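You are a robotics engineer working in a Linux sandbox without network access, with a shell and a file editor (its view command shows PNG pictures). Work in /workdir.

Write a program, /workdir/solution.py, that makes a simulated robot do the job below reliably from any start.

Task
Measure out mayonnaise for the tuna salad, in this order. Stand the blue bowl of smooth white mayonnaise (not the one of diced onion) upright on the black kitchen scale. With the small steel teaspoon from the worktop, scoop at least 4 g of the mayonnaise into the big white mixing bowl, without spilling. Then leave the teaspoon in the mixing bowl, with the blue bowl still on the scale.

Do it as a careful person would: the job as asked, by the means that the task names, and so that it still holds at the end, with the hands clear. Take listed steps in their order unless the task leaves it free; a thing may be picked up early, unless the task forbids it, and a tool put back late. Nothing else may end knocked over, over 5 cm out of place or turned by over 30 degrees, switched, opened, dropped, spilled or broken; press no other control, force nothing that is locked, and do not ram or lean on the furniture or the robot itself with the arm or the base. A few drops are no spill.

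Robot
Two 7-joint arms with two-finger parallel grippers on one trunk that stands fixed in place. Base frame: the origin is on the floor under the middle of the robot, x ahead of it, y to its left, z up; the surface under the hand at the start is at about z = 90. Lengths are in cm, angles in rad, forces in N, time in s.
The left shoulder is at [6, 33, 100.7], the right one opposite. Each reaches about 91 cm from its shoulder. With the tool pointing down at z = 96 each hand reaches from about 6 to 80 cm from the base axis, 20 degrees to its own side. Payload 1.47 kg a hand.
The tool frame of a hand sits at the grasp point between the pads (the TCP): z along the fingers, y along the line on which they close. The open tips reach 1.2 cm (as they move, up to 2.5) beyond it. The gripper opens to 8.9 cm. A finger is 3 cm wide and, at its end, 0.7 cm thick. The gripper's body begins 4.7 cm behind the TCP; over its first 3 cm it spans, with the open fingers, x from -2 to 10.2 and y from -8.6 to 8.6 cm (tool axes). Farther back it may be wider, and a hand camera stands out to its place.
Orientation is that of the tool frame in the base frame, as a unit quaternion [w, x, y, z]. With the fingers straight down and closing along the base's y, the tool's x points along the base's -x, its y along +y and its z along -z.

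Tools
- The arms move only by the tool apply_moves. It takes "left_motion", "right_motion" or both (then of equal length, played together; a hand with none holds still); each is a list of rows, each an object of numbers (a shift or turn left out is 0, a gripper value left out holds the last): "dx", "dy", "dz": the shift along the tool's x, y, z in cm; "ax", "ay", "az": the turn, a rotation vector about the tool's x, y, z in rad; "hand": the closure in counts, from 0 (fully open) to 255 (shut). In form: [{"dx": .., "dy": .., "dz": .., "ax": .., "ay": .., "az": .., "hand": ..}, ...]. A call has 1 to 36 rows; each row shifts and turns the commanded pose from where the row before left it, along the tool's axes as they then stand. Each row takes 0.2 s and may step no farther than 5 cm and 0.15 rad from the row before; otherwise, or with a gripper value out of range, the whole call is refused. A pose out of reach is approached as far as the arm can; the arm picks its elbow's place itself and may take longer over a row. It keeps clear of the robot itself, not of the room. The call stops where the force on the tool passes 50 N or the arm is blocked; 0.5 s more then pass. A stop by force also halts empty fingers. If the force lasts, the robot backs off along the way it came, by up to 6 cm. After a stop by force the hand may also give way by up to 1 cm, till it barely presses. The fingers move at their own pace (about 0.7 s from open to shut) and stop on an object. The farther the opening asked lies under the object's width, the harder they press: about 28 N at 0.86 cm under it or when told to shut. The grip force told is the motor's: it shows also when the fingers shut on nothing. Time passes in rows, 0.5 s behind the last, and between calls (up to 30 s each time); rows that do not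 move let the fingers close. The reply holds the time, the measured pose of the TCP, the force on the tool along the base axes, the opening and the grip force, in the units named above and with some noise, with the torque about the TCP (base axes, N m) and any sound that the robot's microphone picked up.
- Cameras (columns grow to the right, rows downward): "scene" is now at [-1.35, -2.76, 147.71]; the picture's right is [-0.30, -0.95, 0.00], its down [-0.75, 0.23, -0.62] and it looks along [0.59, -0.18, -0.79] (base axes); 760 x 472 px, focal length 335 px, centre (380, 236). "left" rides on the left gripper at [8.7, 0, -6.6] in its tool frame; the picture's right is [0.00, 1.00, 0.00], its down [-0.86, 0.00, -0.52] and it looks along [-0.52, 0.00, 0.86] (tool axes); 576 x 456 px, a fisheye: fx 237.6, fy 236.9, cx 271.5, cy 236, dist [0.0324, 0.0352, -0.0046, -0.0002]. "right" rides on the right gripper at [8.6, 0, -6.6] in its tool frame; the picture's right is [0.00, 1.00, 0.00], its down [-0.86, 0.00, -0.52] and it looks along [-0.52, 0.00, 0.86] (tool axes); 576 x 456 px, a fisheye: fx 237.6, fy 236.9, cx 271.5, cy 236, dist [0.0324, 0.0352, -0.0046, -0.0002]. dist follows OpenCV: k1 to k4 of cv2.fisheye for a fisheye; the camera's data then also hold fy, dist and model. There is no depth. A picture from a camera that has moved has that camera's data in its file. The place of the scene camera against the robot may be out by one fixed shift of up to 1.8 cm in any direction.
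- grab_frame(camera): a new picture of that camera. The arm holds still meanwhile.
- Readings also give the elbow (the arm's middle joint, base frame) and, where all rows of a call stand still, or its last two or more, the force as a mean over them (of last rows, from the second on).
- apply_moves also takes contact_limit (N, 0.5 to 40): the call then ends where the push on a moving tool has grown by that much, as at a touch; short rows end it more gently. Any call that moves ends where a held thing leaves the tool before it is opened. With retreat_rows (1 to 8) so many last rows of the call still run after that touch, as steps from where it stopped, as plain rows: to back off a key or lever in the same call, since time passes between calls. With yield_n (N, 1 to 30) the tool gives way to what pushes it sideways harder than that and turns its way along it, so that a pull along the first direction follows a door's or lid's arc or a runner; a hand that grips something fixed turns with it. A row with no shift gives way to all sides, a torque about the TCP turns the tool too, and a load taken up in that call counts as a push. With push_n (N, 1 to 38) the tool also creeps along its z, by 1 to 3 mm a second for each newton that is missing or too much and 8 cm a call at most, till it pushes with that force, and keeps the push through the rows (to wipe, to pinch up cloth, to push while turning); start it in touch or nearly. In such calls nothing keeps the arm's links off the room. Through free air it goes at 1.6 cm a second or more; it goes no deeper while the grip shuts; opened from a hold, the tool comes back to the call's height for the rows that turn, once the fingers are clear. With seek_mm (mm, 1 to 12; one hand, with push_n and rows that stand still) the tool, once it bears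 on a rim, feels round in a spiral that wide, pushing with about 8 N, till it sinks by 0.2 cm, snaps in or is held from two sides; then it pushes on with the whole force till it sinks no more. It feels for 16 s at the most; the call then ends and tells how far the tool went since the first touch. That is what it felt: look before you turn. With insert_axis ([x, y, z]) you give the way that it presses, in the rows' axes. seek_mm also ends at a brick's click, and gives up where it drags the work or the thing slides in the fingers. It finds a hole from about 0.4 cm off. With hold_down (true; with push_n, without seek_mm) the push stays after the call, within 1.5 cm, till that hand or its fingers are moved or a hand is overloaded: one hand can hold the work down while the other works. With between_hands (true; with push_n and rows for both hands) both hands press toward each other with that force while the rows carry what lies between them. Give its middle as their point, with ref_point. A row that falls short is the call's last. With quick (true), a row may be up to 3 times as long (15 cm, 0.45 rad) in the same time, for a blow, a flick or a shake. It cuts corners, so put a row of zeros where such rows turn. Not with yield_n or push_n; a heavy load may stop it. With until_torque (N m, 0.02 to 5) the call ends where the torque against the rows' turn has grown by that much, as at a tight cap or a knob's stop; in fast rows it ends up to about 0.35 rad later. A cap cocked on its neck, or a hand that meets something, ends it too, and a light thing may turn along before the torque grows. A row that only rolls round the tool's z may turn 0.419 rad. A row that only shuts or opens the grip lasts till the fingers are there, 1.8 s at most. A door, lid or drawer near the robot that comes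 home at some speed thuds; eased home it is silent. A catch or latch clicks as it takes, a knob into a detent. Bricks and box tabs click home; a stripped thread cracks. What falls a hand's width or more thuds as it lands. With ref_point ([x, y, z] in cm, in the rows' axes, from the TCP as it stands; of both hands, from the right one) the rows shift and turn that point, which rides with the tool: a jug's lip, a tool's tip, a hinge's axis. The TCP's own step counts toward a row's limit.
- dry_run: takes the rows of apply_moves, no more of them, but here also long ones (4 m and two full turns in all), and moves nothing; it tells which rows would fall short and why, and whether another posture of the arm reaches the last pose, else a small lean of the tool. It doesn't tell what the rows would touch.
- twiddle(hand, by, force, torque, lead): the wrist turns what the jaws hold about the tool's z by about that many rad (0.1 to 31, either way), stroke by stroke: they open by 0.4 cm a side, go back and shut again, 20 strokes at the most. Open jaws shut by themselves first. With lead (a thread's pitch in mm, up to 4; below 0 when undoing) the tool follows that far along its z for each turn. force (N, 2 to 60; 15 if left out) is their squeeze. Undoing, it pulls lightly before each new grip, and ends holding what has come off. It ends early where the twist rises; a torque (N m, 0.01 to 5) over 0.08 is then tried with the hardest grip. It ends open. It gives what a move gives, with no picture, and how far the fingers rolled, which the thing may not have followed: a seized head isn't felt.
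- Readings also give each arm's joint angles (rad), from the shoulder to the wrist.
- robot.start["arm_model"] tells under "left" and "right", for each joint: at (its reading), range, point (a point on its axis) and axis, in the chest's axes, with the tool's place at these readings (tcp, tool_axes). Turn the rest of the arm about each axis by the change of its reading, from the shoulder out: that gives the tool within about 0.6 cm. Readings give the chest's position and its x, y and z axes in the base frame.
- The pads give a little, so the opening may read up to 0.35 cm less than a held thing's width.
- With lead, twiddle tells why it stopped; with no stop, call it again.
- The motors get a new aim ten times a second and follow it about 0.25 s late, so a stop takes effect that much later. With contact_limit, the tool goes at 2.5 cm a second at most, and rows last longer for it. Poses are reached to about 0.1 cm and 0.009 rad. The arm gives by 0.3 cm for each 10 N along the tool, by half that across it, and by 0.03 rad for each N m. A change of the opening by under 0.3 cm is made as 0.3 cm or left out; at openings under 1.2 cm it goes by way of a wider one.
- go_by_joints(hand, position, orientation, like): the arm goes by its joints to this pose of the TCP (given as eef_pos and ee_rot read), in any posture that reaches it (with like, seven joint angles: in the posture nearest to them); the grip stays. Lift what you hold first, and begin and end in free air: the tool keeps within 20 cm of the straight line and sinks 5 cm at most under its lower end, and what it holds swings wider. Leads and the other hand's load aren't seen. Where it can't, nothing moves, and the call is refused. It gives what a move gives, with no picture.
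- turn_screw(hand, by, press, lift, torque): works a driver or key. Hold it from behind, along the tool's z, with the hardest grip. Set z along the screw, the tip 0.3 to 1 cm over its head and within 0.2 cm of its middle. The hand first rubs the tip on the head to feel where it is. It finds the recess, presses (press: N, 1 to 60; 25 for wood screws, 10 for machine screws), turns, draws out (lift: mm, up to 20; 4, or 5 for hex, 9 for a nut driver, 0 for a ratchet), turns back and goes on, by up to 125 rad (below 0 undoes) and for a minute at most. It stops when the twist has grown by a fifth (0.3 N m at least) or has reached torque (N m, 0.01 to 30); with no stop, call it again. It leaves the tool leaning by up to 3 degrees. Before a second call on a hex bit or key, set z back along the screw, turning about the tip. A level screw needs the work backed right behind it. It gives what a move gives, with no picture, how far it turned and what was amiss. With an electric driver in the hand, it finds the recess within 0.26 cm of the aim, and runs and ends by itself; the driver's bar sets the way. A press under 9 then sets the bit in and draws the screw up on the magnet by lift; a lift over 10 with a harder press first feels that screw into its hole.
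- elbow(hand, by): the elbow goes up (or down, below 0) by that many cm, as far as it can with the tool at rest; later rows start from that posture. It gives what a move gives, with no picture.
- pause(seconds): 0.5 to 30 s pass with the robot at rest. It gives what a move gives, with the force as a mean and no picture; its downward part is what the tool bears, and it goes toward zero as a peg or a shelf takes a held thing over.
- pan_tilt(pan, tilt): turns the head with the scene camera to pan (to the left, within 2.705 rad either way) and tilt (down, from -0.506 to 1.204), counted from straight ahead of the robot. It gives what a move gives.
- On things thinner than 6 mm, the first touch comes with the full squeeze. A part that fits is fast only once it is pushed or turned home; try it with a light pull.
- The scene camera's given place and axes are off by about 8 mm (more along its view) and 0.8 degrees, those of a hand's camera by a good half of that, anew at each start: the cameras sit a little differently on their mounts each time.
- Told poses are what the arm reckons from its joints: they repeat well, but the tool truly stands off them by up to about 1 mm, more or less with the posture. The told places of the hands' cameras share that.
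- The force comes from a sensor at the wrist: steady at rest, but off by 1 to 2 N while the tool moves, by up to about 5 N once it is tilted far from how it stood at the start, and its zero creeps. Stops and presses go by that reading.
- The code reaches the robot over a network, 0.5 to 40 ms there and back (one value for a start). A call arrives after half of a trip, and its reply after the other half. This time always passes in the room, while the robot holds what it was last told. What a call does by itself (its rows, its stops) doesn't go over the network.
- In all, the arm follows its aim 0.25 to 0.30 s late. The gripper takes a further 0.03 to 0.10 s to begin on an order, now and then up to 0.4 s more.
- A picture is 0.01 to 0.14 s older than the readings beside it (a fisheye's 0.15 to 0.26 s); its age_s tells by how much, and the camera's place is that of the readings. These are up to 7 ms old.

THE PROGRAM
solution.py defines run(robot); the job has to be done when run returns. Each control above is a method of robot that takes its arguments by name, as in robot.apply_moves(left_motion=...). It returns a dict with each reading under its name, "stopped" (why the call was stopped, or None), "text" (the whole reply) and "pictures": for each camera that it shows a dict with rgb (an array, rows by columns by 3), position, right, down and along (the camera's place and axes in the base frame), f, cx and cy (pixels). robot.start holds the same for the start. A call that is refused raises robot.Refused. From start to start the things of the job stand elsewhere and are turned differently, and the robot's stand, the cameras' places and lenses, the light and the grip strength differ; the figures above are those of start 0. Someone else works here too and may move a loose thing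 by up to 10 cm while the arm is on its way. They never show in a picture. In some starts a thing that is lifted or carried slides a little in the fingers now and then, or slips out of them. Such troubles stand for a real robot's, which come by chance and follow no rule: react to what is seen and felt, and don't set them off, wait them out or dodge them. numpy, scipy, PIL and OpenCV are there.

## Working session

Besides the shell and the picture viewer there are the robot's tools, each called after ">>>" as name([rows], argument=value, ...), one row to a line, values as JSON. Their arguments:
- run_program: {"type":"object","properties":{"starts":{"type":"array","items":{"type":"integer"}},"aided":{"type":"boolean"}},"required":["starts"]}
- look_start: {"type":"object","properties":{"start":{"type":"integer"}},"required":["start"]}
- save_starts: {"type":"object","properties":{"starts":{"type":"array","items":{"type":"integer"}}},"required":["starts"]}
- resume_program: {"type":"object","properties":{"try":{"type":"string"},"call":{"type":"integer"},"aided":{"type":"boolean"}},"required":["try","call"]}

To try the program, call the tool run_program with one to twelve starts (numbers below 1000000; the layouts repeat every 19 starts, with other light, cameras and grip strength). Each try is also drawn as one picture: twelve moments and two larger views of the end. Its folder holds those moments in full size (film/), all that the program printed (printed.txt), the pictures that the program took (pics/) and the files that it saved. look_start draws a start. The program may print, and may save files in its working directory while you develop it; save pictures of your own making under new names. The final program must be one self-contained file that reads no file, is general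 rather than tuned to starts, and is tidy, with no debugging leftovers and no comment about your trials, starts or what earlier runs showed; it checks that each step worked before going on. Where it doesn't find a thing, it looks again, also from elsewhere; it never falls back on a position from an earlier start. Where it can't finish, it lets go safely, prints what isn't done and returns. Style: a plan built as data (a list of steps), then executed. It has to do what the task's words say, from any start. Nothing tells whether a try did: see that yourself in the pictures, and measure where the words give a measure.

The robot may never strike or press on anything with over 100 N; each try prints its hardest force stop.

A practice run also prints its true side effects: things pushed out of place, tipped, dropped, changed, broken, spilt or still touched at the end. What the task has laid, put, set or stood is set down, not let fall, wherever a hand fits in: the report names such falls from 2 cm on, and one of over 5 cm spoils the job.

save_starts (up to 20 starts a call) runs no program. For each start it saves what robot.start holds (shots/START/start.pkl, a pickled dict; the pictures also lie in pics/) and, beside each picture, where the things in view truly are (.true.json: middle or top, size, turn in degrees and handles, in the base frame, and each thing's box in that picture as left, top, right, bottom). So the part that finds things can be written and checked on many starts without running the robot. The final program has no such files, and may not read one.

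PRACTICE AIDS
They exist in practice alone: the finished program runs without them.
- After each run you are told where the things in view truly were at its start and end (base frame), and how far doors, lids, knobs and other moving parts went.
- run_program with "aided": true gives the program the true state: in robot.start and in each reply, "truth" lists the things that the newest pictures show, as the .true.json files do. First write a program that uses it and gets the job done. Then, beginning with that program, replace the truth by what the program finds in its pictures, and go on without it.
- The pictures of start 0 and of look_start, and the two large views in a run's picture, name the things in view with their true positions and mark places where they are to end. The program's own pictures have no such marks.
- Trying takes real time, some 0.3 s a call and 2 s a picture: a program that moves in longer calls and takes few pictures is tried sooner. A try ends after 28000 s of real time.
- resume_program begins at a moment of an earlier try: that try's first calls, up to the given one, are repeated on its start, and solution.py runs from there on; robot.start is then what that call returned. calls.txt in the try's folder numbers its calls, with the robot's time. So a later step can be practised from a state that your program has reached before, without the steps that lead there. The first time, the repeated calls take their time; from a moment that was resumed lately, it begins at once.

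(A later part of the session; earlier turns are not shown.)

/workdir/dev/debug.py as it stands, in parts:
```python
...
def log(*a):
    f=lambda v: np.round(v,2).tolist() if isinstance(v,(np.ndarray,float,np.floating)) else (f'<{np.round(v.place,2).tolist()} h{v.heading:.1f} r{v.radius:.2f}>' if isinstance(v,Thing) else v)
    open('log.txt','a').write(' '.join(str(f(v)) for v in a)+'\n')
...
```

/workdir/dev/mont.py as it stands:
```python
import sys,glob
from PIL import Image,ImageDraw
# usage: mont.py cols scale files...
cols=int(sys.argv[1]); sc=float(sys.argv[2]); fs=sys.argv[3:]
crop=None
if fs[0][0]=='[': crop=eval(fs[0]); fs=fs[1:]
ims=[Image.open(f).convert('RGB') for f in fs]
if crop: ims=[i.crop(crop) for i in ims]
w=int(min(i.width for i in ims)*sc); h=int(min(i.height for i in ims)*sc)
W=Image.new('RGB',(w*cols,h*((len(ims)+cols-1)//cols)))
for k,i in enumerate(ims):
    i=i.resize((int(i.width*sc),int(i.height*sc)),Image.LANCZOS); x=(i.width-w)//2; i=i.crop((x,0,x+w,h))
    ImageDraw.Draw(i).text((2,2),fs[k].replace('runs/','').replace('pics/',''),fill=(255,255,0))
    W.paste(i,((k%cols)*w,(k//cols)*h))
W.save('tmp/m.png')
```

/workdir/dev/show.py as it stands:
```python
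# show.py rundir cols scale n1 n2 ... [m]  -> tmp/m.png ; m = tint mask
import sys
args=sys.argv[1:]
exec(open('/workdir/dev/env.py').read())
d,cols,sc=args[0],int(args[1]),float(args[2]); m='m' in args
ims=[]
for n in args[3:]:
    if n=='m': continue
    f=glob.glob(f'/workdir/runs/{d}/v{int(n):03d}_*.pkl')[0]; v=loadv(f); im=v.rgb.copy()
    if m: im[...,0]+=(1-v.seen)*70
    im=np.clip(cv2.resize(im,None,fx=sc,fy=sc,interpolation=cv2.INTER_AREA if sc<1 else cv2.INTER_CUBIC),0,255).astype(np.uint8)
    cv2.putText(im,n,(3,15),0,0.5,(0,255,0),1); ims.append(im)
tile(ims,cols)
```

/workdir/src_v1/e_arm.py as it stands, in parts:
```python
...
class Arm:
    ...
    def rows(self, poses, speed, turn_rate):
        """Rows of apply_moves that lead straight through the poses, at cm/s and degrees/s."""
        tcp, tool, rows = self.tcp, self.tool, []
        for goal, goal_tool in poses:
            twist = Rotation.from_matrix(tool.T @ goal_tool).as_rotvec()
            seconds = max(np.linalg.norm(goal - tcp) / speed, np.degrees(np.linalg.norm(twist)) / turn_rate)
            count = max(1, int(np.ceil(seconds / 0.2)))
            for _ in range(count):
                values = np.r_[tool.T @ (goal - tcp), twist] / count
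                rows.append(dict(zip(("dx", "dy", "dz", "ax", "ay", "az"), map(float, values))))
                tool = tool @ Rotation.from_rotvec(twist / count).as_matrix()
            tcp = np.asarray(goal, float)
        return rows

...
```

View /workdir/tmp/m.png

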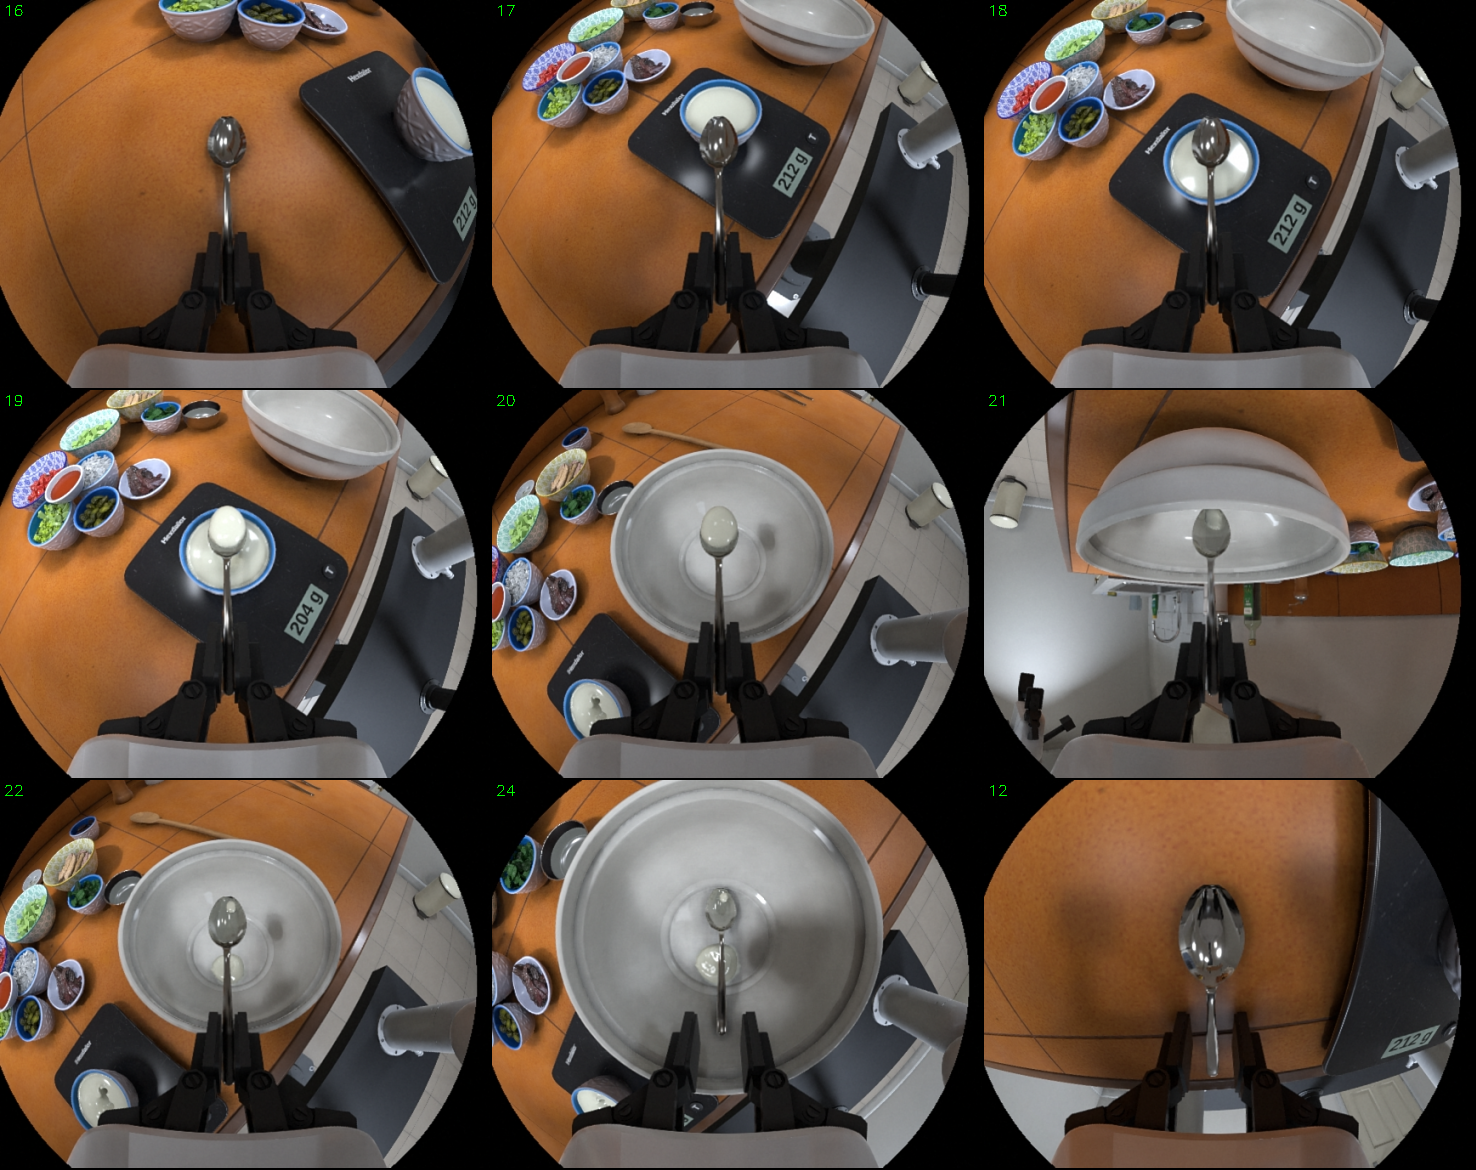

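>>> run_program(starts=[0,1,3,4,5,6])

```text
start 0: the program ran to its end; ended at 146 s after 122 calls; force stops 0; side effects: teaspoon is still touched; picture: runs/011_start0/film.png
truly, at the start (base frame, cm): mayonnaise bowl middle [69.4, -8.5, 92.3], turned -90.0 degrees; kitchen scale pan top [45.8, 1.0, 91.8], turned -90.0 degrees; teaspoon middle [51.2, 20.6, 90.7], turned 62.0 degrees; mixing bowl middle [46.0, -23.0, 95.0], turned -90.0 degrees; kitchen scale tare button middle [35.4, -4.5, 91.9], slid to -0.0 (shut 0.0, open 0.2); kitchen scale middle [44.0, 1.0, 90.9], turned -90.0 degrees
truly, at the end (base frame, cm): mayonnaise bowl middle [45.1, 0.8, 94.1], turned -79.0 degrees; kitchen scale pan top [45.8, 1.0, 91.8], turned -90.0 degrees; teaspoon middle [39.9, 10.1, 99.2], turned -62.0 degrees; mixing bowl middle [46.0, -23.0, 95.0], turned -90.0 degrees; kitchen scale middle [44.0, 1.0, 90.9], turned -90.0 degrees; kitchen scale tare button middle [35.4, -4.5, 91.9], slid to -0.0 (shut 0.0, open 0.2); gherkin piece middle [62.2, 5.6, 92.7], turned 126.0 degrees; gherkin piece middle [63.4, 6.3, 93.1], turned 54.0 degrees; gherkin piece middle [62.9, 4.1, 92.9], turned -108.0 degrees; gherkin piece middle [63.9, 5.0, 92.8], turned -69.0 degrees; gherkin piece middle [62.7, 2.1, 92.9], turned -19.0 degrees; gherkin piece middle [63.1, 2.8, 92.8], turned -129.0 degrees; gherkin bowl middle [63.5, 4.3, 92.0], turned -90.0 degrees; gherkin piece middle [64.7, 6.2, 93.0], turned 23.0 degrees; gherkin piece middle [64.5, 3.1, 92.6], turned -119.0 degrees; gherkin piece middle [65.3, 5.2, 92.7], turned 21.0 degrees
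truly, parts that move: kitchen scale tare button slides from 0 (shut) to 2 (open) mm: -0 at the start, -0 to -0 on the way, -0 at the end
stand the blue bowl on the scale: the blue bowl slipped out of the fingers
stand the blue bowl on the scale: the right hand did not get where it should (stopped in row 1 (right hand): the held thing left the tool; the commanded pose is now the measured one)
scoop the mayonnaise into the mixing bowl: the teaspoon slipped out of the fingers
scoop the mayonnaise into the mixing bowl: the blue bowl is no longer where it was
scoop the mayonnaise into the mixing bowl: the blue bowl is no longer where it was
scoop the mayonnaise into the mixing bowl: the blue bowl is no longer where it was
scoop the mayonnaise into the mixing bowl: the blue bowl is no longer where it was
scoop the mayonnaise into the mixing bowl: the blue bowl is no longer where it was
Not done: scoop the mayonnaise into the mixing bowl; leave the teaspoon in the mixing bowl

start 1: the program ran to its end; ended at 196 s after 141 calls; force stops 0; side effects: none; picture: runs/011_start1/film.png
truly, at the start (base frame, cm): mayonnaise bowl middle [69.4, 1.5, 92.3], turned -90.0 degrees; kitchen scale pan top [45.8, 11.0, 91.8], turned -90.0 degrees; teaspoon middle [39.2, 29.9, 90.7], turned -65.0 degrees; mixing bowl middle [39.0, -15.5, 95.0], turned 92.0 degrees; kitchen scale tare button middle [35.4, 5.5, 91.9], slid to -0.0 (shut 0.0, open 0.2); kitchen scale middle [44.0, 11.0, 90.9], turned -90.0 degrees
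truly, at the end (base frame, cm): mayonnaise bowl middle [45.5, 10.9, 94.1], turned -89.0 degrees; kitchen scale pan top [45.8, 11.0, 91.8], turned -90.0 degrees; teaspoon middle [40.9, 21.6, 91.8], turned -46.0 degrees; mixing bowl middle [39.0, -15.5, 95.0], turned 92.0 degrees; steel cup middle [65.9, -10.9, 91.6], turned -90.0 degrees; wooden spoon middle [71.5, -29.5, 90.8], turned 10.0 degrees; long tuna flake middle [78.0, -10.5, 93.4], turned -86.0 degrees; mint bowl middle [71.3, -6.5, 92.0], turned -90.0 degrees; tuna flake middle [76.9, -8.9, 92.6], turned -89.0 degrees; long tuna flake middle [78.4, -10.6, 93.4], turned -87.0 degrees; long tuna flake middle [79.0, -8.8, 93.9], turned -88.0 degrees; tuna flake middle [77.2, -7.2, 93.2], turned -87.0 degrees; long tuna flake middle [79.8, -8.2, 93.4], turned -91.0 degrees; tuna flake middle [82.4, -11.4, 93.2], turned -90.0 degrees; long tuna flake middle [80.3, -7.3, 94.0], turned -94.0 degrees; tuna bowl middle [80.1, -8.3, 93.0], turned -90.0 degrees
truly, parts that move: kitchen scale tare button slides from 0 (shut) to 2 (open) mm: -0 at the start, -0 to -0 on the way, -0 at the end
stand the blue bowl on the scale: the blue bowl slipped out of the fingers
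scoop the mayonnaise into the mixing bowl: the teaspoon is no longer where it was
scoop the mayonnaise into the mixing bowl: the teaspoon slipped out of the fingers
scoop the mayonnaise into the mixing bowl: the teaspoon was not found
Not done: scoop the mayonnaise into the mixing bowl; leave the teaspoon in the mixing bowl

start 3: the program ran to its end; ended at 115 s after 99 calls; force stops 0; side effects: teaspoon is still touched; picture: runs/011_start3/film.png
truly, at the start (base frame, cm): mayonnaise bowl middle [74.4, -3.5, 92.3], turned -90.0 degrees; kitchen scale pan top [50.8, 6.0, 91.8], turned -90.0 degrees; teaspoon middle [53.0, 23.7, 90.7], turned 49.0 degrees; mixing bowl middle [51.0, -18.0, 95.0], turned -90.0 degrees; kitchen scale tare button middle [40.4, 0.5, 91.9], slid to -0.0 (shut 0.0, open 0.2); kitchen scale middle [49.0, 6.0, 90.9], turned -90.0 degrees; anchovy fillet middle [66.5, 0.9, 91.2], turned -91.0 degrees; steel cup middle [70.9, -15.9, 91.6], turned -90.0 degrees; anchovy fillet middle [67.4, 2.6, 91.4], turned -90.0 degrees; anchovy dish middle [67.9, 1.5, 91.1], turned -90.0 degrees; anchovy fillet middle [67.9, 0.9, 91.2], turned -93.0 degrees; anchovy fillet middle [68.4, 0.6, 91.4], turned -90.0 degrees; anchovy fillet middle [68.3, 1.8, 91.3], turned -88.0 degrees
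truly, at the end (base frame, cm): mayonnaise bowl middle [50.5, 6.1, 94.1], turned -90.0 degrees; kitchen scale pan top [50.8, 6.0, 91.8], turned -90.0 degrees; teaspoon middle [44.1, 14.5, 99.3], turned -54.0 degrees; mixing bowl middle [51.0, -18.0, 95.0], turned -90.0 degrees; kitchen scale middle [49.0, 6.0, 90.9], turned -90.0 degrees; kitchen scale tare button middle [40.4, 0.5, 91.9], slid to -0.0 (shut 0.0, open 0.2); gherkin piece middle [67.2, 10.6, 92.7], turned 126.0 degrees; gherkin piece middle [68.4, 11.3, 93.1], turned 54.0 degrees; gherkin piece middle [67.9, 9.1, 92.9], turned -108.0 degrees; gherkin piece middle [67.7, 7.1, 92.9], turned -19.0 degrees; gherkin piece middle [68.1, 7.8, 92.8], turned -129.0 degrees; gherkin piece middle [68.9, 10.0, 92.8], turned -69.0 degrees; gherkin bowl middle [68.5, 9.3, 92.0], turned -90.0 degrees; gherkin piece middle [69.7, 11.2, 93.0], turned 23.0 degrees; gherkin piece middle [69.5, 8.1, 92.6], turned -119.0 degrees; gherkin piece middle [70.3, 10.2, 92.7], turned 21.0 degrees
truly, parts that move: kitchen scale tare button slides from 0 (shut) to 2 (open) mm: -0 at the start, -0 to -0 on the way, -0 at the end
scoop the mayonnaise into the mixing bowl: the blue bowl is no longer where it was
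scoop the mayonnaise into the mixing bowl: the blue bowl is no longer where it was
scoop the mayonnaise into the mixing bowl: the blue bowl is no longer where it was
scoop the mayonnaise into the mixing bowl: the blue bowl is no longer where it was
scoop the mayonnaise into the mixing bowl: the blue bowl is no longer where it was
scoop the mayonnaise into the mixing bowl: the blue bowl is no longer where it was
Not done: scoop the mayonnaise into the mixing bowl; leave the teaspoon in the mixing bowl

start 4: the program ran to its end; ended at 117 s after 99 calls; force stops 0; side effects: teaspoon is still touched; picture: runs/011_start4/film.png
truly, at the start (base frame, cm): mayonnaise bowl middle [74.4, -3.5, 92.3], turned -90.0 degrees; kitchen scale pan top [50.8, 6.0, 91.8], turned -90.0 degrees; teaspoon middle [55.4, 23.8, 90.7], turned -138.0 degrees; mixing bowl middle [45.1, -25.9, 95.0], turned -1.0 degrees; kitchen scale tare button middle [40.4, 0.5, 91.9], slid to -0.0 (shut 0.0, open 0.2); kitchen scale middle [49.0, 6.0, 90.9], turned -90.0 degrees
truly, at the end (base frame, cm): mayonnaise bowl middle [50.0, 6.1, 94.1], turned -89.0 degrees; kitchen scale pan top [50.8, 6.0, 91.8], turned -90.0 degrees; teaspoon middle [43.8, 14.6, 99.2], turned -53.0 degrees; mixing bowl middle [45.1, -25.9, 95.0], turned -1.0 degrees; kitchen scale middle [49.0, 6.0, 90.9], turned -90.0 degrees; kitchen scale tare button middle [40.4, 0.5, 91.9], slid to -0.0 (shut 0.0, open 0.2); gherkin piece middle [67.2, 10.6, 92.7], turned 126.0 degrees; gherkin piece middle [68.4, 11.3, 93.1], turned 54.0 degrees; gherkin piece middle [67.9, 9.1, 92.9], turned -108.0 degrees; gherkin piece middle [67.7, 7.1, 92.9], turned -19.0 degrees; gherkin piece middle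 [68.9, 10.0, 92.8], turned -69.0 degrees; gherkin piece middle [68.1, 7.8, 92.8], turned -129.0 degrees; gherkin bowl middle [68.5, 9.3, 92.0], turned -90.0 degrees; gherkin piece middle [69.7, 11.2, 93.0], turned 23.0 degrees; gherkin piece middle [69.5, 8.1, 92.6], turned -119.0 degrees; gherkin piece middle [70.3, 10.2, 92.7], turned 21.0 degrees
truly, parts that move: kitchen scale tare button slides from 0 (shut) to 2 (open) mm: -0 at the start, -0 to -0 on the way, -0 at the end
scoop the mayonnaise into the mixing bowl: the blue bowl is no longer where it was
scoop the mayonnaise into the mixing bowl: the blue bowl is no longer where it was
scoop the mayonnaise into the mixing bowl: the blue bowl is no longer where it was
scoop the mayonnaise into the mixing bowl: the blue bowl is no longer where it was
scoop the mayonnaise into the mixing bowl: the blue bowl is no longer where it was
scoop the mayonnaise into the mixing bowl: the blue bowl is no longer where it was
Not done: scoop the mayonnaise into the mixing bowl; leave the teaspoon in the mixing bowl

start 5: the program ran to its end; ended at 191 s after 121 calls; force stops 0; side effects: none; picture: runs/011_start5/film.png
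truly, at the start (base frame, cm): mayonnaise bowl middle [74.4, -3.5, 92.3], turned -90.0 degrees; kitchen scale pan top [50.8, 6.0, 91.8], turned -90.0 degrees; teaspoon middle [56.7, 23.7, 90.7], turned 171.0 degrees; mixing bowl middle [45.3, -28.4, 95.0], turned -162.0 degrees; kitchen scale tare button middle [40.4, 0.5, 91.9], slid to -0.0 (shut 0.0, open 0.2); kitchen scale middle [49.0, 6.0, 90.9], turned -90.0 degrees; anchovy fillet middle [66.5, 1.0, 91.2], turned -91.0 degrees; gherkin bowl middle [68.5, 9.3, 92.0], turned -90.0 degrees; anchovy fillet middle [67.4, 2.6, 91.4], turned -90.0 degrees; anchovy dish middle [67.9, 1.5, 91.1], turned -90.0 degrees; anchovy fillet middle [67.9, 0.9, 91.2], turned -93.0 degrees; anchovy fillet middle [68.3, 1.9, 91.3], turned -88.0 degrees; anchovy fillet middle [68.4, 0.6, 91.4], turned -90.0 degrees
truly, at the end (base frame, cm): mayonnaise bowl middle [50.6, 6.4, 94.1], turned -89.0 degrees; kitchen scale pan top [50.8, 6.0, 91.8], turned -90.0 degrees; teaspoon middle [44.8, -27.0, 92.9], turned -60.0 degrees; mixing bowl middle [45.3, -28.4, 95.0], turned -162.0 degrees
truly, parts that move: kitchen scale tare button slides from 0 (shut) to 2 (open) mm: -0 at the start, -0 to -0 on the way, -0 at the end
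Done: by the scale, 8 g went out of the blue bowl in 1 spoonful(s).

start 6: the program ran to its end; ended at 247 s after 181 calls; force stops 0; side effects: none; picture: runs/011_start6/film.png
truly, at the start (base frame, cm): mayonnaise bowl middle [64.4, -3.5, 92.3], turned -90.0 degrees; kitchen scale pan top [40.8, 6.0, 91.8], turned -90.0 degrees; teaspoon middle [31.9, 27.3, 90.7], turned -138.0 degrees; mixing bowl middle [43.5, -16.3, 95.0], turned 174.0 degrees; kitchen scale middle [39.0, 6.0, 90.9], turned -90.0 degrees; kitchen scale tare button middle [30.4, 0.5, 91.9], slid to -0.0 (shut 0.0, open 0.2); gherkin piece middle [57.9, 9.1, 92.9], turned -108.0 degrees; gherkin piece middle [59.5, 8.1, 92.6], turned -119.0 degrees; gherkin bowl middle [58.5, 9.3, 92.0], turned -90.0 degrees; chilli sauce dish middle [64.2, 9.4, 95.7], turned -90.0 degrees; anchovy fillet middle [57.4, 2.6, 91.4], turned -90.0 degrees; anchovy fillet middle [56.5, 1.0, 91.2], turned -91.0 degrees; anchovy fillet middle [58.4, 2.8, 91.1], turned -90.0 degrees; anchovy fillet middle [57.9, 0.9, 91.2], turned -93.0 degrees; anchovy dish middle [57.9, 1.5, 91.1], turned -90.0 degrees; anchovy fillet middle [58.3, 1.8, 91.3], turned -88.0 degrees
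truly, at the end (base frame, cm): mayonnaise bowl middle [40.4, 5.9, 94.1], turned -85.0 degrees; kitchen scale pan top [40.8, 6.0, 91.8], turned -90.0 degrees; teaspoon middle [42.9, -20.2, 93.6], turned -57.0 degrees; mixing bowl middle [44.3, -22.3, 95.0], turned 174.0 degrees
truly, parts that move: kitchen scale tare button slides from 0 (shut) to 2 (open) mm: -0 at the start, -0 to -0 on the way, -0 at the end
stand the blue bowl on the scale: the blue bowl slipped out of the fingers
Done: by the scale, 10 g went out of the blue bowl in 1 spoonful(s).
```

```bash
cd /workdir; cat > dev/lg.sh <<'E'
#!/bin/bash
# lg.sh run t0 t1 [q]
python3 - "$@" <<'P'
import sys,re
a=sys.argv[1:]; t0=float(a[1]) if len(a)>1 else 0; t1=float(a[2]) if len(a)>2 else 1e9; t=0; out=[]
for l in open(f'/workdir/runs/{a[0]}/log.txt'):
    m=re.match(r'([\d.]+) (left|right) ',l)
    if m: t=float(m[1])
    if not t0<=t<=t1: continue
    if m and ' pause ' in l and l.rstrip().endswith(']'): continue
    if 'q' not in a: l=re.sub(r' q \[.*?\] el \[.*?\]','',l)
    l=l.replace(' apply_moves','').replace(', ',',').replace(' r0.00','').replace('; the commanded pose is now the measured one','').replace('the force on the tool changed by as much as was asked','TOUCH').replace('left [','L[').replace('right [','R[').rstrip()
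    l=re.sub(r' second=\S+','',l)
    if l.startswith('  [v') and out: out[-1]+=l[1:]
    else: out.append(l)
print('\n'.join(o[:230] for o in out))
P
E
chmod +x dev/lg.sh; dev/lg.sh 011_start0 34 140
```

```text
35.2 R[68.6,-9.23,99.03] F [-0.2,0.3,0.4] w 8.88 [v006_right]
spot blue bowl <[69.28,-8.37,94.7] h0.0 r4.15> score=0.175 grain=0.007 bright=213.428 blue=0.218 edge=0.135
39.1 R[69.38,-8.22,94.49] F [-0.1,0.2,0.5] w 8.88 [v007_right]
spot blue bowl <[69.55,-8.5,94.7] h0.0 r4.15> score=0.108 grain=0.015 bright=187.315 blue=0.176 edge=0.096
41.2 R[69.38,-8.26,94.59] F [-0.9,-1.0,2.3] w 8.25
43.3 R[68.94,-8.79,97.12] F [0.1,0.5,1.3] w 6.67 stopped in row 5 (right hand): the held thing left the tool
TROUBLE the blue bowl slipped out of the fingers
44.2 R[68.88,-8.8,98.6] F [-0.4,0.5,0.1] w 6.67 stopped in row 1 (right hand): the held thing left the tool
TROUBLE the right hand did not get where it should (stopped in row 1 (right hand): the held thing left the tool)
46.2 R[68.87,-8.7,105.12] F [-0.3,0.4,0.3] w 6.67
48.8 R[42.66,-23.74,111.58] F [-0.2,0.4,0.0] w 6.67 [v008_right]
spot mixing bowl <[45.85,-22.9,100.0] h0.0 r10.90> score=0.595 edge=2.369
52.1 R[41.05,-1.02,105.61] F [-0.3,-0.1,0.3] w 6.67 [v009_right]
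spot scale <[43.45,0.95,91.8] h-0.4> score=0.645 edge=1.269
54.3 R[41.06,-1.04,105.62] F [-0.1,0.2,0.3] w 8.88
56.5 R[66.44,-9.55,105.68] F [-0.1,0.3,0.3] w 8.88 [v010_right]
spot blue bowl <[68.4,-8.47,94.7] h0.0 r4.15> score=0.144 grain=0.005 bright=198.187 blue=0.189 edge=0.155
59.0 R[62.56,-20.0,105.56] F [-0.2,0.0,0.0] w 8.88 [v011_right]
61.9 R[56.33,-4.08,105.64] F [-0.2,0.3,0.4] w 8.88 [v012_right]
   dish [10.65,2.4,5.4] 6.05 0.8399999737739563
   dish [2.7,-7.65,3.8] 3.65 0.8399999737739563
   dish [-5.1,12.9,3.8] 3.5 0.8100000023841858
   dish [11.55,-9.75,5.4] 6.05 0.800000011920929
   dish [0.75,12.9,6.6] 3.35 0.75
   dish [10.35,14.4,5.4] 6.05 0.7300000190734863
   dish [-5.85,5.1,1.8] 4.1 0.6700000166893005
   dish [-2.7,-12.45,2.6] 3.65 0.6100000143051147
   dish [1.65,8.7,4.2] 4.25 0.5699999928474426
   dish [0.9,16.8,5.4] 4.4 0.4399999976158142
   dish [-4.5,9.75,6.6] 3.05 0.3100000023841858
heading 55.46 0.19
66.7 R[67.81,-9.31,99.06] F [-0.3,0.3,0.5] w 8.88 [v013_right]
spot blue bowl <[68.35,-8.47,94.7] h0.0 r4.15> score=0.165 grain=0.006 bright=198.959 blue=0.217 edge=0.148
70.6 R[68.47,-8.37,94.42] F [-0.2,0.3,0.5] w 8.88 [v014_right]
spot blue bowl <[68.43,-8.45,94.7] h0.0 r4.15> score=0.095 grain=0.013 bright=177.810 blue=0.158 edge=0.107
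72.7 R[68.5,-8.4,94.47] F [0.2,0.1,2.0] w 8.25
74.3 R[68.05,-8.89,96.9] F [-0.4,0.1,-1.5] w 8.25
way [[-0.5,-0.5,2.5],[-2.0,-1.5,2.5],[-3.5,-2.6,2.5],[-5.0,-3.6,2.5],[-6.5,-4.7,2.5],[-9.3,-2.3,2.5],[-12.1,-0.0,2.5],[-14.9,2.3,2.5],[-17.6,4.7,2.5],[-20.4,7.0,2.5],[-23.2,9.4,2.5]]
79.7 R[45.31,0.92,97.01] F [-0.4,0.0,-1.6] w 8.25 [v015_right]
spot scale <[43.5,0.9,91.8] h-0.4> score=0.527 edge=1.362
82.8 R[45.25,0.9,96.2] F [0.0,0.1,-1.6] w 8.18 stopped in row 7 (right hand): TOUCH; the commanded pose now lies on the row's line,as far along as the tool got
83.8 R[45.25,0.91,96.2] F [-0.1,0.2,0.2] w 8.88
85.4 R[43.9,-1.18,101.54] F [-0.1,0.3,0.2] w 8.88
86.4 R[43.89,-1.1,105.01] F [-0.2,0.5,0.2] w 8.88
87.6 R[40.99,-1.41,105.54] F [0.0,0.2,0.3] w 8.88 [v016_right]
spot scale <[43.45,1.15,91.8] h-0.4> score=0.654 edge=1.261
spot blue bowl <[44.87,0.79,96.5] h0.0 r4.15> score=0.142 grain=0.006 bright=165.287 blue=0.225 edge=0.099
weight 212 best3=0.969 gap3=0.266
90.2 R[41.02,-1.34,113.05] F [-0.2,0.3,0.4] w 8.88
94.1 right go_by_joints [24.95,-49.98,120.01] F [0.0,-0.4,0.1] w 8.88
94.9 L[28.0,48.01,119.99] F [0.1,-0.2,-0.1] w 8.88
97.5 L[48.62,22.37,105.62] F [-0.2,0.0,-0.1] w 8.88 [v017_left]
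spot teaspoon <[51.01,20.69,90.8] h62.2> score=0.630
turn spoon (-1.5,0,0) <[51.01,21.69,90.8] h-39.1>
101.1 L[48.63,22.4,105.64] F [-0.1,-0.2,-0.2] w 2.61
104.5 L[50.35,19.28,96.07] F [0.2,-0.2,0.3] w 2.57 [v018_left]
spot teaspoon <[51.15,20.69,90.8] h61.9> score=0.530
108.2 L[50.4,19.41,92.52] F [-0.2,-0.1,-0.1] w 2.57 [v019_left]
spot teaspoon <[51.15,20.66,90.8] h62.2> score=0.487
111.0 L[50.41,19.41,92.55] F [0.0,-0.1,0.1] w 0.76
113.6 L[49.6,21.51,93.73] F [-0.1,0.3,0.1] w 0.0 stopped in row 11 (left hand): the held thing left the tool
TROUBLE the teaspoon slipped out of the fingers
115.0 L[49.57,21.48,93.73] F [0.2,-0.3,0.0] w 8.88
116.6 L[49.56,21.48,105.0] F [0.2,0.2,0.1] w 8.88
118.6 L[47.95,21.59,105.62] F [0.0,-0.3,0.0] w 8.88 [v020_left]
spot teaspoon <[50.75,21.59,90.8] h32.6> score=0.583
122.1 L[47.96,21.57,105.62] F [-0.1,0.0,-0.2] w 2.64
124.7 L[46.81,19.06,96.36] F [0.0,-0.7,0.1] w 2.64 [v021_left]
spot teaspoon <[50.85,21.59,90.8] h32.2> score=0.655
128.5 L[46.85,19.09,92.93] F [-0.1,-0.5,-0.1] w 2.64 [v022_left]
spot teaspoon <[50.88,21.59,90.8] h32.2> score=0.608
131.5 L[46.85,19.08,92.95] F [-0.2,-0.4,0.1] w 0.82
head [4.91,0.0,8.32] [v023_left]
134.4 L[46.88,19.1,101.54] F [0.1,-0.7,-0.3] w 0.82
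137.4 L[37.51,14.27,101.45] F [0.0,0.1,-0.3] w 0.82 [v024_left]
spot blue bowl None
spot blue bowl None
TROUBLE the blue bowl is no longer where it was
139.3 L[37.62,14.26,101.43] F [0.2,0.1,-0.3] w 0.82
```

View /workdir/runs/011_start0/film.png

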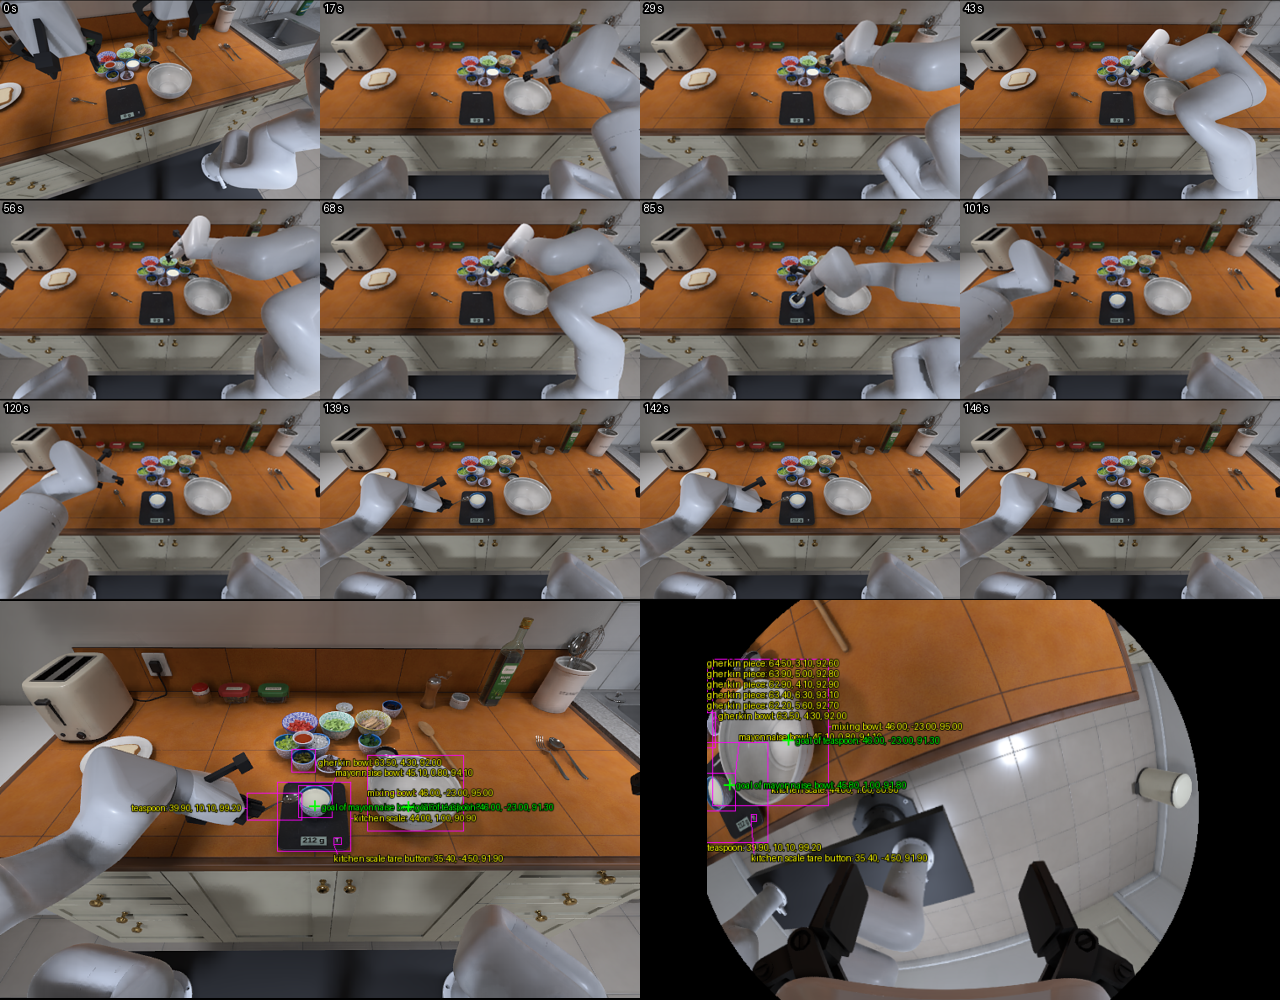

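```bash
cd /workdir; dev/lg.sh 011_start1 36 50 | grep -v dish; echo ...; dev/lg.sh 011_start1 92 200 | grep -v dish | head -60; echo; dev/lg.sh 011_start6 30 50 | grep -v dish
```

```text
38.4 R[69.49,1.54,94.45] F [1.0,1.1,0.7] w 8.88 [v007_right]
spot blue bowl <[69.5,1.48,94.7] h0.0 r4.15> score=0.097 grain=0.015 bright=180.504 blue=0.164 edge=0.095
40.5 R[69.5,1.51,94.43] F [1.4,0.2,0.3] w 8.23
42.9 R[69.01,1.05,97.19] F [1.2,0.7,0.1] w 6.67 stopped in row 5 (right hand): the held thing left the tool
TROUBLE the blue bowl slipped out of the fingers
44.3 R[69.07,1.0,105.02] F [1.3,0.8,-0.7] w 6.67
47.1 R[36.04,-16.98,111.48] F [1.2,0.5,-0.9] w 6.67 [v008_right]
spot mixing bowl <[39.1,-15.4,100.0] h0.0 r10.90> score=0.598 edge=2.095
...
92.9 L[36.28,32.64,105.55] F [-2.1,-0.3,1.1] w 8.88 [v017_left]
spot teaspoon <[39.1,29.86,90.8] h-64.5> score=0.568
96.4 L[36.29,32.64,105.59] F [-1.7,-0.3,1.0] w 2.59
99.4 L[37.04,34.11,96.36] F [-1.4,1.7,1.7] w 2.56 [v018_left]
spot teaspoon None score=0.004
spot teaspoon <[45.1,30.51,90.8] h-66.0> score=0.297
TROUBLE the teaspoon is no longer where it was
103.4 L[37.04,34.1,96.4] F [-1.4,1.5,1.7] w 8.83
104.7 L[37.05,34.12,105.0] F [-1.5,1.5,1.5] w 8.83
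107.1 L[41.86,30.68,105.53] F [-1.7,-0.3,1.1] w 8.83 [v019_left]
spot teaspoon <[45.2,30.49,90.8] h-66.8> score=0.577
110.5 L[41.85,30.67,105.54] F [-1.9,-0.3,1.0] w 2.64
113.3 L[43.31,34.91,96.39] F [-1.4,1.6,1.6] w 2.64 [v020_left]
spot teaspoon <[45.12,30.6,90.8] h-66.8> score=0.483
117.0 L[43.28,34.89,92.91] F [-1.4,1.5,1.5] w 2.64 [v021_left]
spot teaspoon <[45.09,30.6,90.8] h-66.8> score=0.520
120.0 L[43.29,34.89,92.93] F [-1.6,1.6,1.6] w 0.84
head [4.83,0.0,8.26] [v022_left]
122.9 L[43.33,34.85,101.41] F [-1.6,1.7,1.3] w 0.84
124.5 L[35.81,22.94,101.42] F [-1.9,1.2,1.5] w 0.0 stopped in row 5 (left hand): the held thing left the tool
TROUBLE the teaspoon slipped out of the fingers
125.9 L[35.82,22.94,101.43] F [-1.8,1.1,1.3] w 8.88
126.9 L[35.79,22.91,105.04] F [-1.7,1.0,2.0] w 8.88
129.1 L[41.77,30.8,105.58] F [-1.8,-0.4,1.1] w 8.88 [v023_left]
spot teaspoon <[31.51,35.85,90.8] h93.8> score=0.306
133.0 L[28.2,35.43,105.54] F [-1.6,-0.8,1.1] w 8.88 [v024_left]
spot teaspoon None score=0.073
136.9 L[28.15,35.56,113.04] F [-1.9,-0.6,0.9] w 8.88
138.3 left go_by_joints [27.97,48.01,120.05] F [-1.0,-0.1,-0.1] w 8.88
139.4 right pan_tilt [25.03,-50.05,119.98] F [0.5,-0.1,-0.3] w 8.88
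spot teaspoon <[41.01,25.26,90.8] h150.8> score=0.190
146.5 L[37.68,25.94,105.61] F [-1.9,0.1,1.0] w 8.88 [v025_left]
spot teaspoon None score=0.077
150.2 right pan_tilt [25.02,-50.06,119.98] F [0.5,-0.2,-0.2] w 8.88
spot teaspoon <[39.46,24.41,90.8] h151.1> score=0.186
156.2 L[36.25,25.28,105.59] F [-1.9,0.0,1.2] w 8.88 [v026_left]
spot teaspoon None score=0.087
160.3 right pan_tilt [25.02,-50.05,119.98] F [0.5,-0.2,0.0] w 8.88
spot teaspoon <[42.11,26.45,90.8] h153.4> score=0.207
166.0 L[38.84,27.03,105.62] F [-1.9,-0.3,1.0] w 8.88 [v027_left]
spot teaspoon None score=0.092
169.5 L[38.79,25.71,105.63] F [-1.9,0.0,0.8] w 8.88 [v028_left]
spot teaspoon None score=0.082
173.9 L[62.68,25.33,105.77] F [-1.9,-0.1,1.0] w 8.88 [v029_left]
spot teaspoon None score=0.051
178.9 L[39.5,2.27,105.64] F [-1.7,0.9,1.2] w 8.88 [v030_left]
spot teaspoon None score=0.017
183.4 L[63.09,1.63,105.68] F [-1.6,0.8,1.0] w 8.88 [v031_left]
spot teaspoon None score=0.081
188.6 L[40.3,-22.23,105.61] F [-1.4,1.1,1.2] w 8.88 [v032_left]
spot teaspoon None score=0.006
193.2 L[63.6,-22.69,105.59] F [-1.8,0.8,1.2] w 8.88 [v033_left]
spot teaspoon None score=0.053
TROUBLE the teaspoon was not found

33.4 R[63.71,-4.17,98.92] F [1.0,0.4,0.6] w 8.88 [v006_right]
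spot blue bowl <[64.43,-3.32,94.7] h0.0 r4.15> score=0.155 grain=0.006 bright=219.925 blue=0.185 edge=0.126
37.1 R[64.52,-3.22,94.46] F [0.9,0.5,0.3] w 8.88 [v007_right]
spot blue bowl <[64.65,-3.52,94.7] h0.0 r4.15> score=0.106 grain=0.013 bright=223.741 blue=0.138 edge=0.096
39.1 R[64.52,-3.25,94.51] F [0.5,-0.6,1.0] w 8.25
40.6 R[64.03,-3.7,96.98] F [0.9,0.5,-1.9] w 8.25
way [[-0.5,-0.5,2.5],[-1.7,-1.1,2.5],[-2.9,-1.8,2.5],[-4.2,-2.4,2.5],[-5.4,-3.1,2.5],[-8.5,-0.9,2.5],[-11.6,1.2,2.5],[-14.8,3.3,2.5],[-17.9,5.4,2.5],[-21.0,7.6,2.5],[-24.2,9.7,2.5]]
42.4 R[62.29,-4.76,97.09] F [0.9,0.3,0.0] w 6.7 stopped in row 5 (right hand): the held thing left the tool
TROUBLE the blue bowl slipped out of the fingers
43.8 R[62.31,-4.76,105.08] F [1.0,0.8,0.0] w 6.7
45.9 R[40.34,-17.6,111.47] F [0.6,0.5,0.0] w 6.7 [v008_right]
spot mixing bowl <[44.35,-22.2,100.0] h0.0 r10.90> score=0.867 edge=2.782
48.1 R[41.14,-23.12,111.59] F [0.2,0.4,0.2] w 6.7 [v009_right]
spot mixing bowl <[44.3,-22.25,100.0] h0.0 r10.90> score=0.784 edge=2.720
```

```bash
cd /workdir && python3 dev/show.py 011_start1 2 1 23 25 && cp tmp/m.png tmp/m1.png && python3 dev/show.py 011_start0 2 1 24 10 && python3 dev/mont.py 1 1 tmp/m1.png tmp/m.png
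```

```text
(no output)
```

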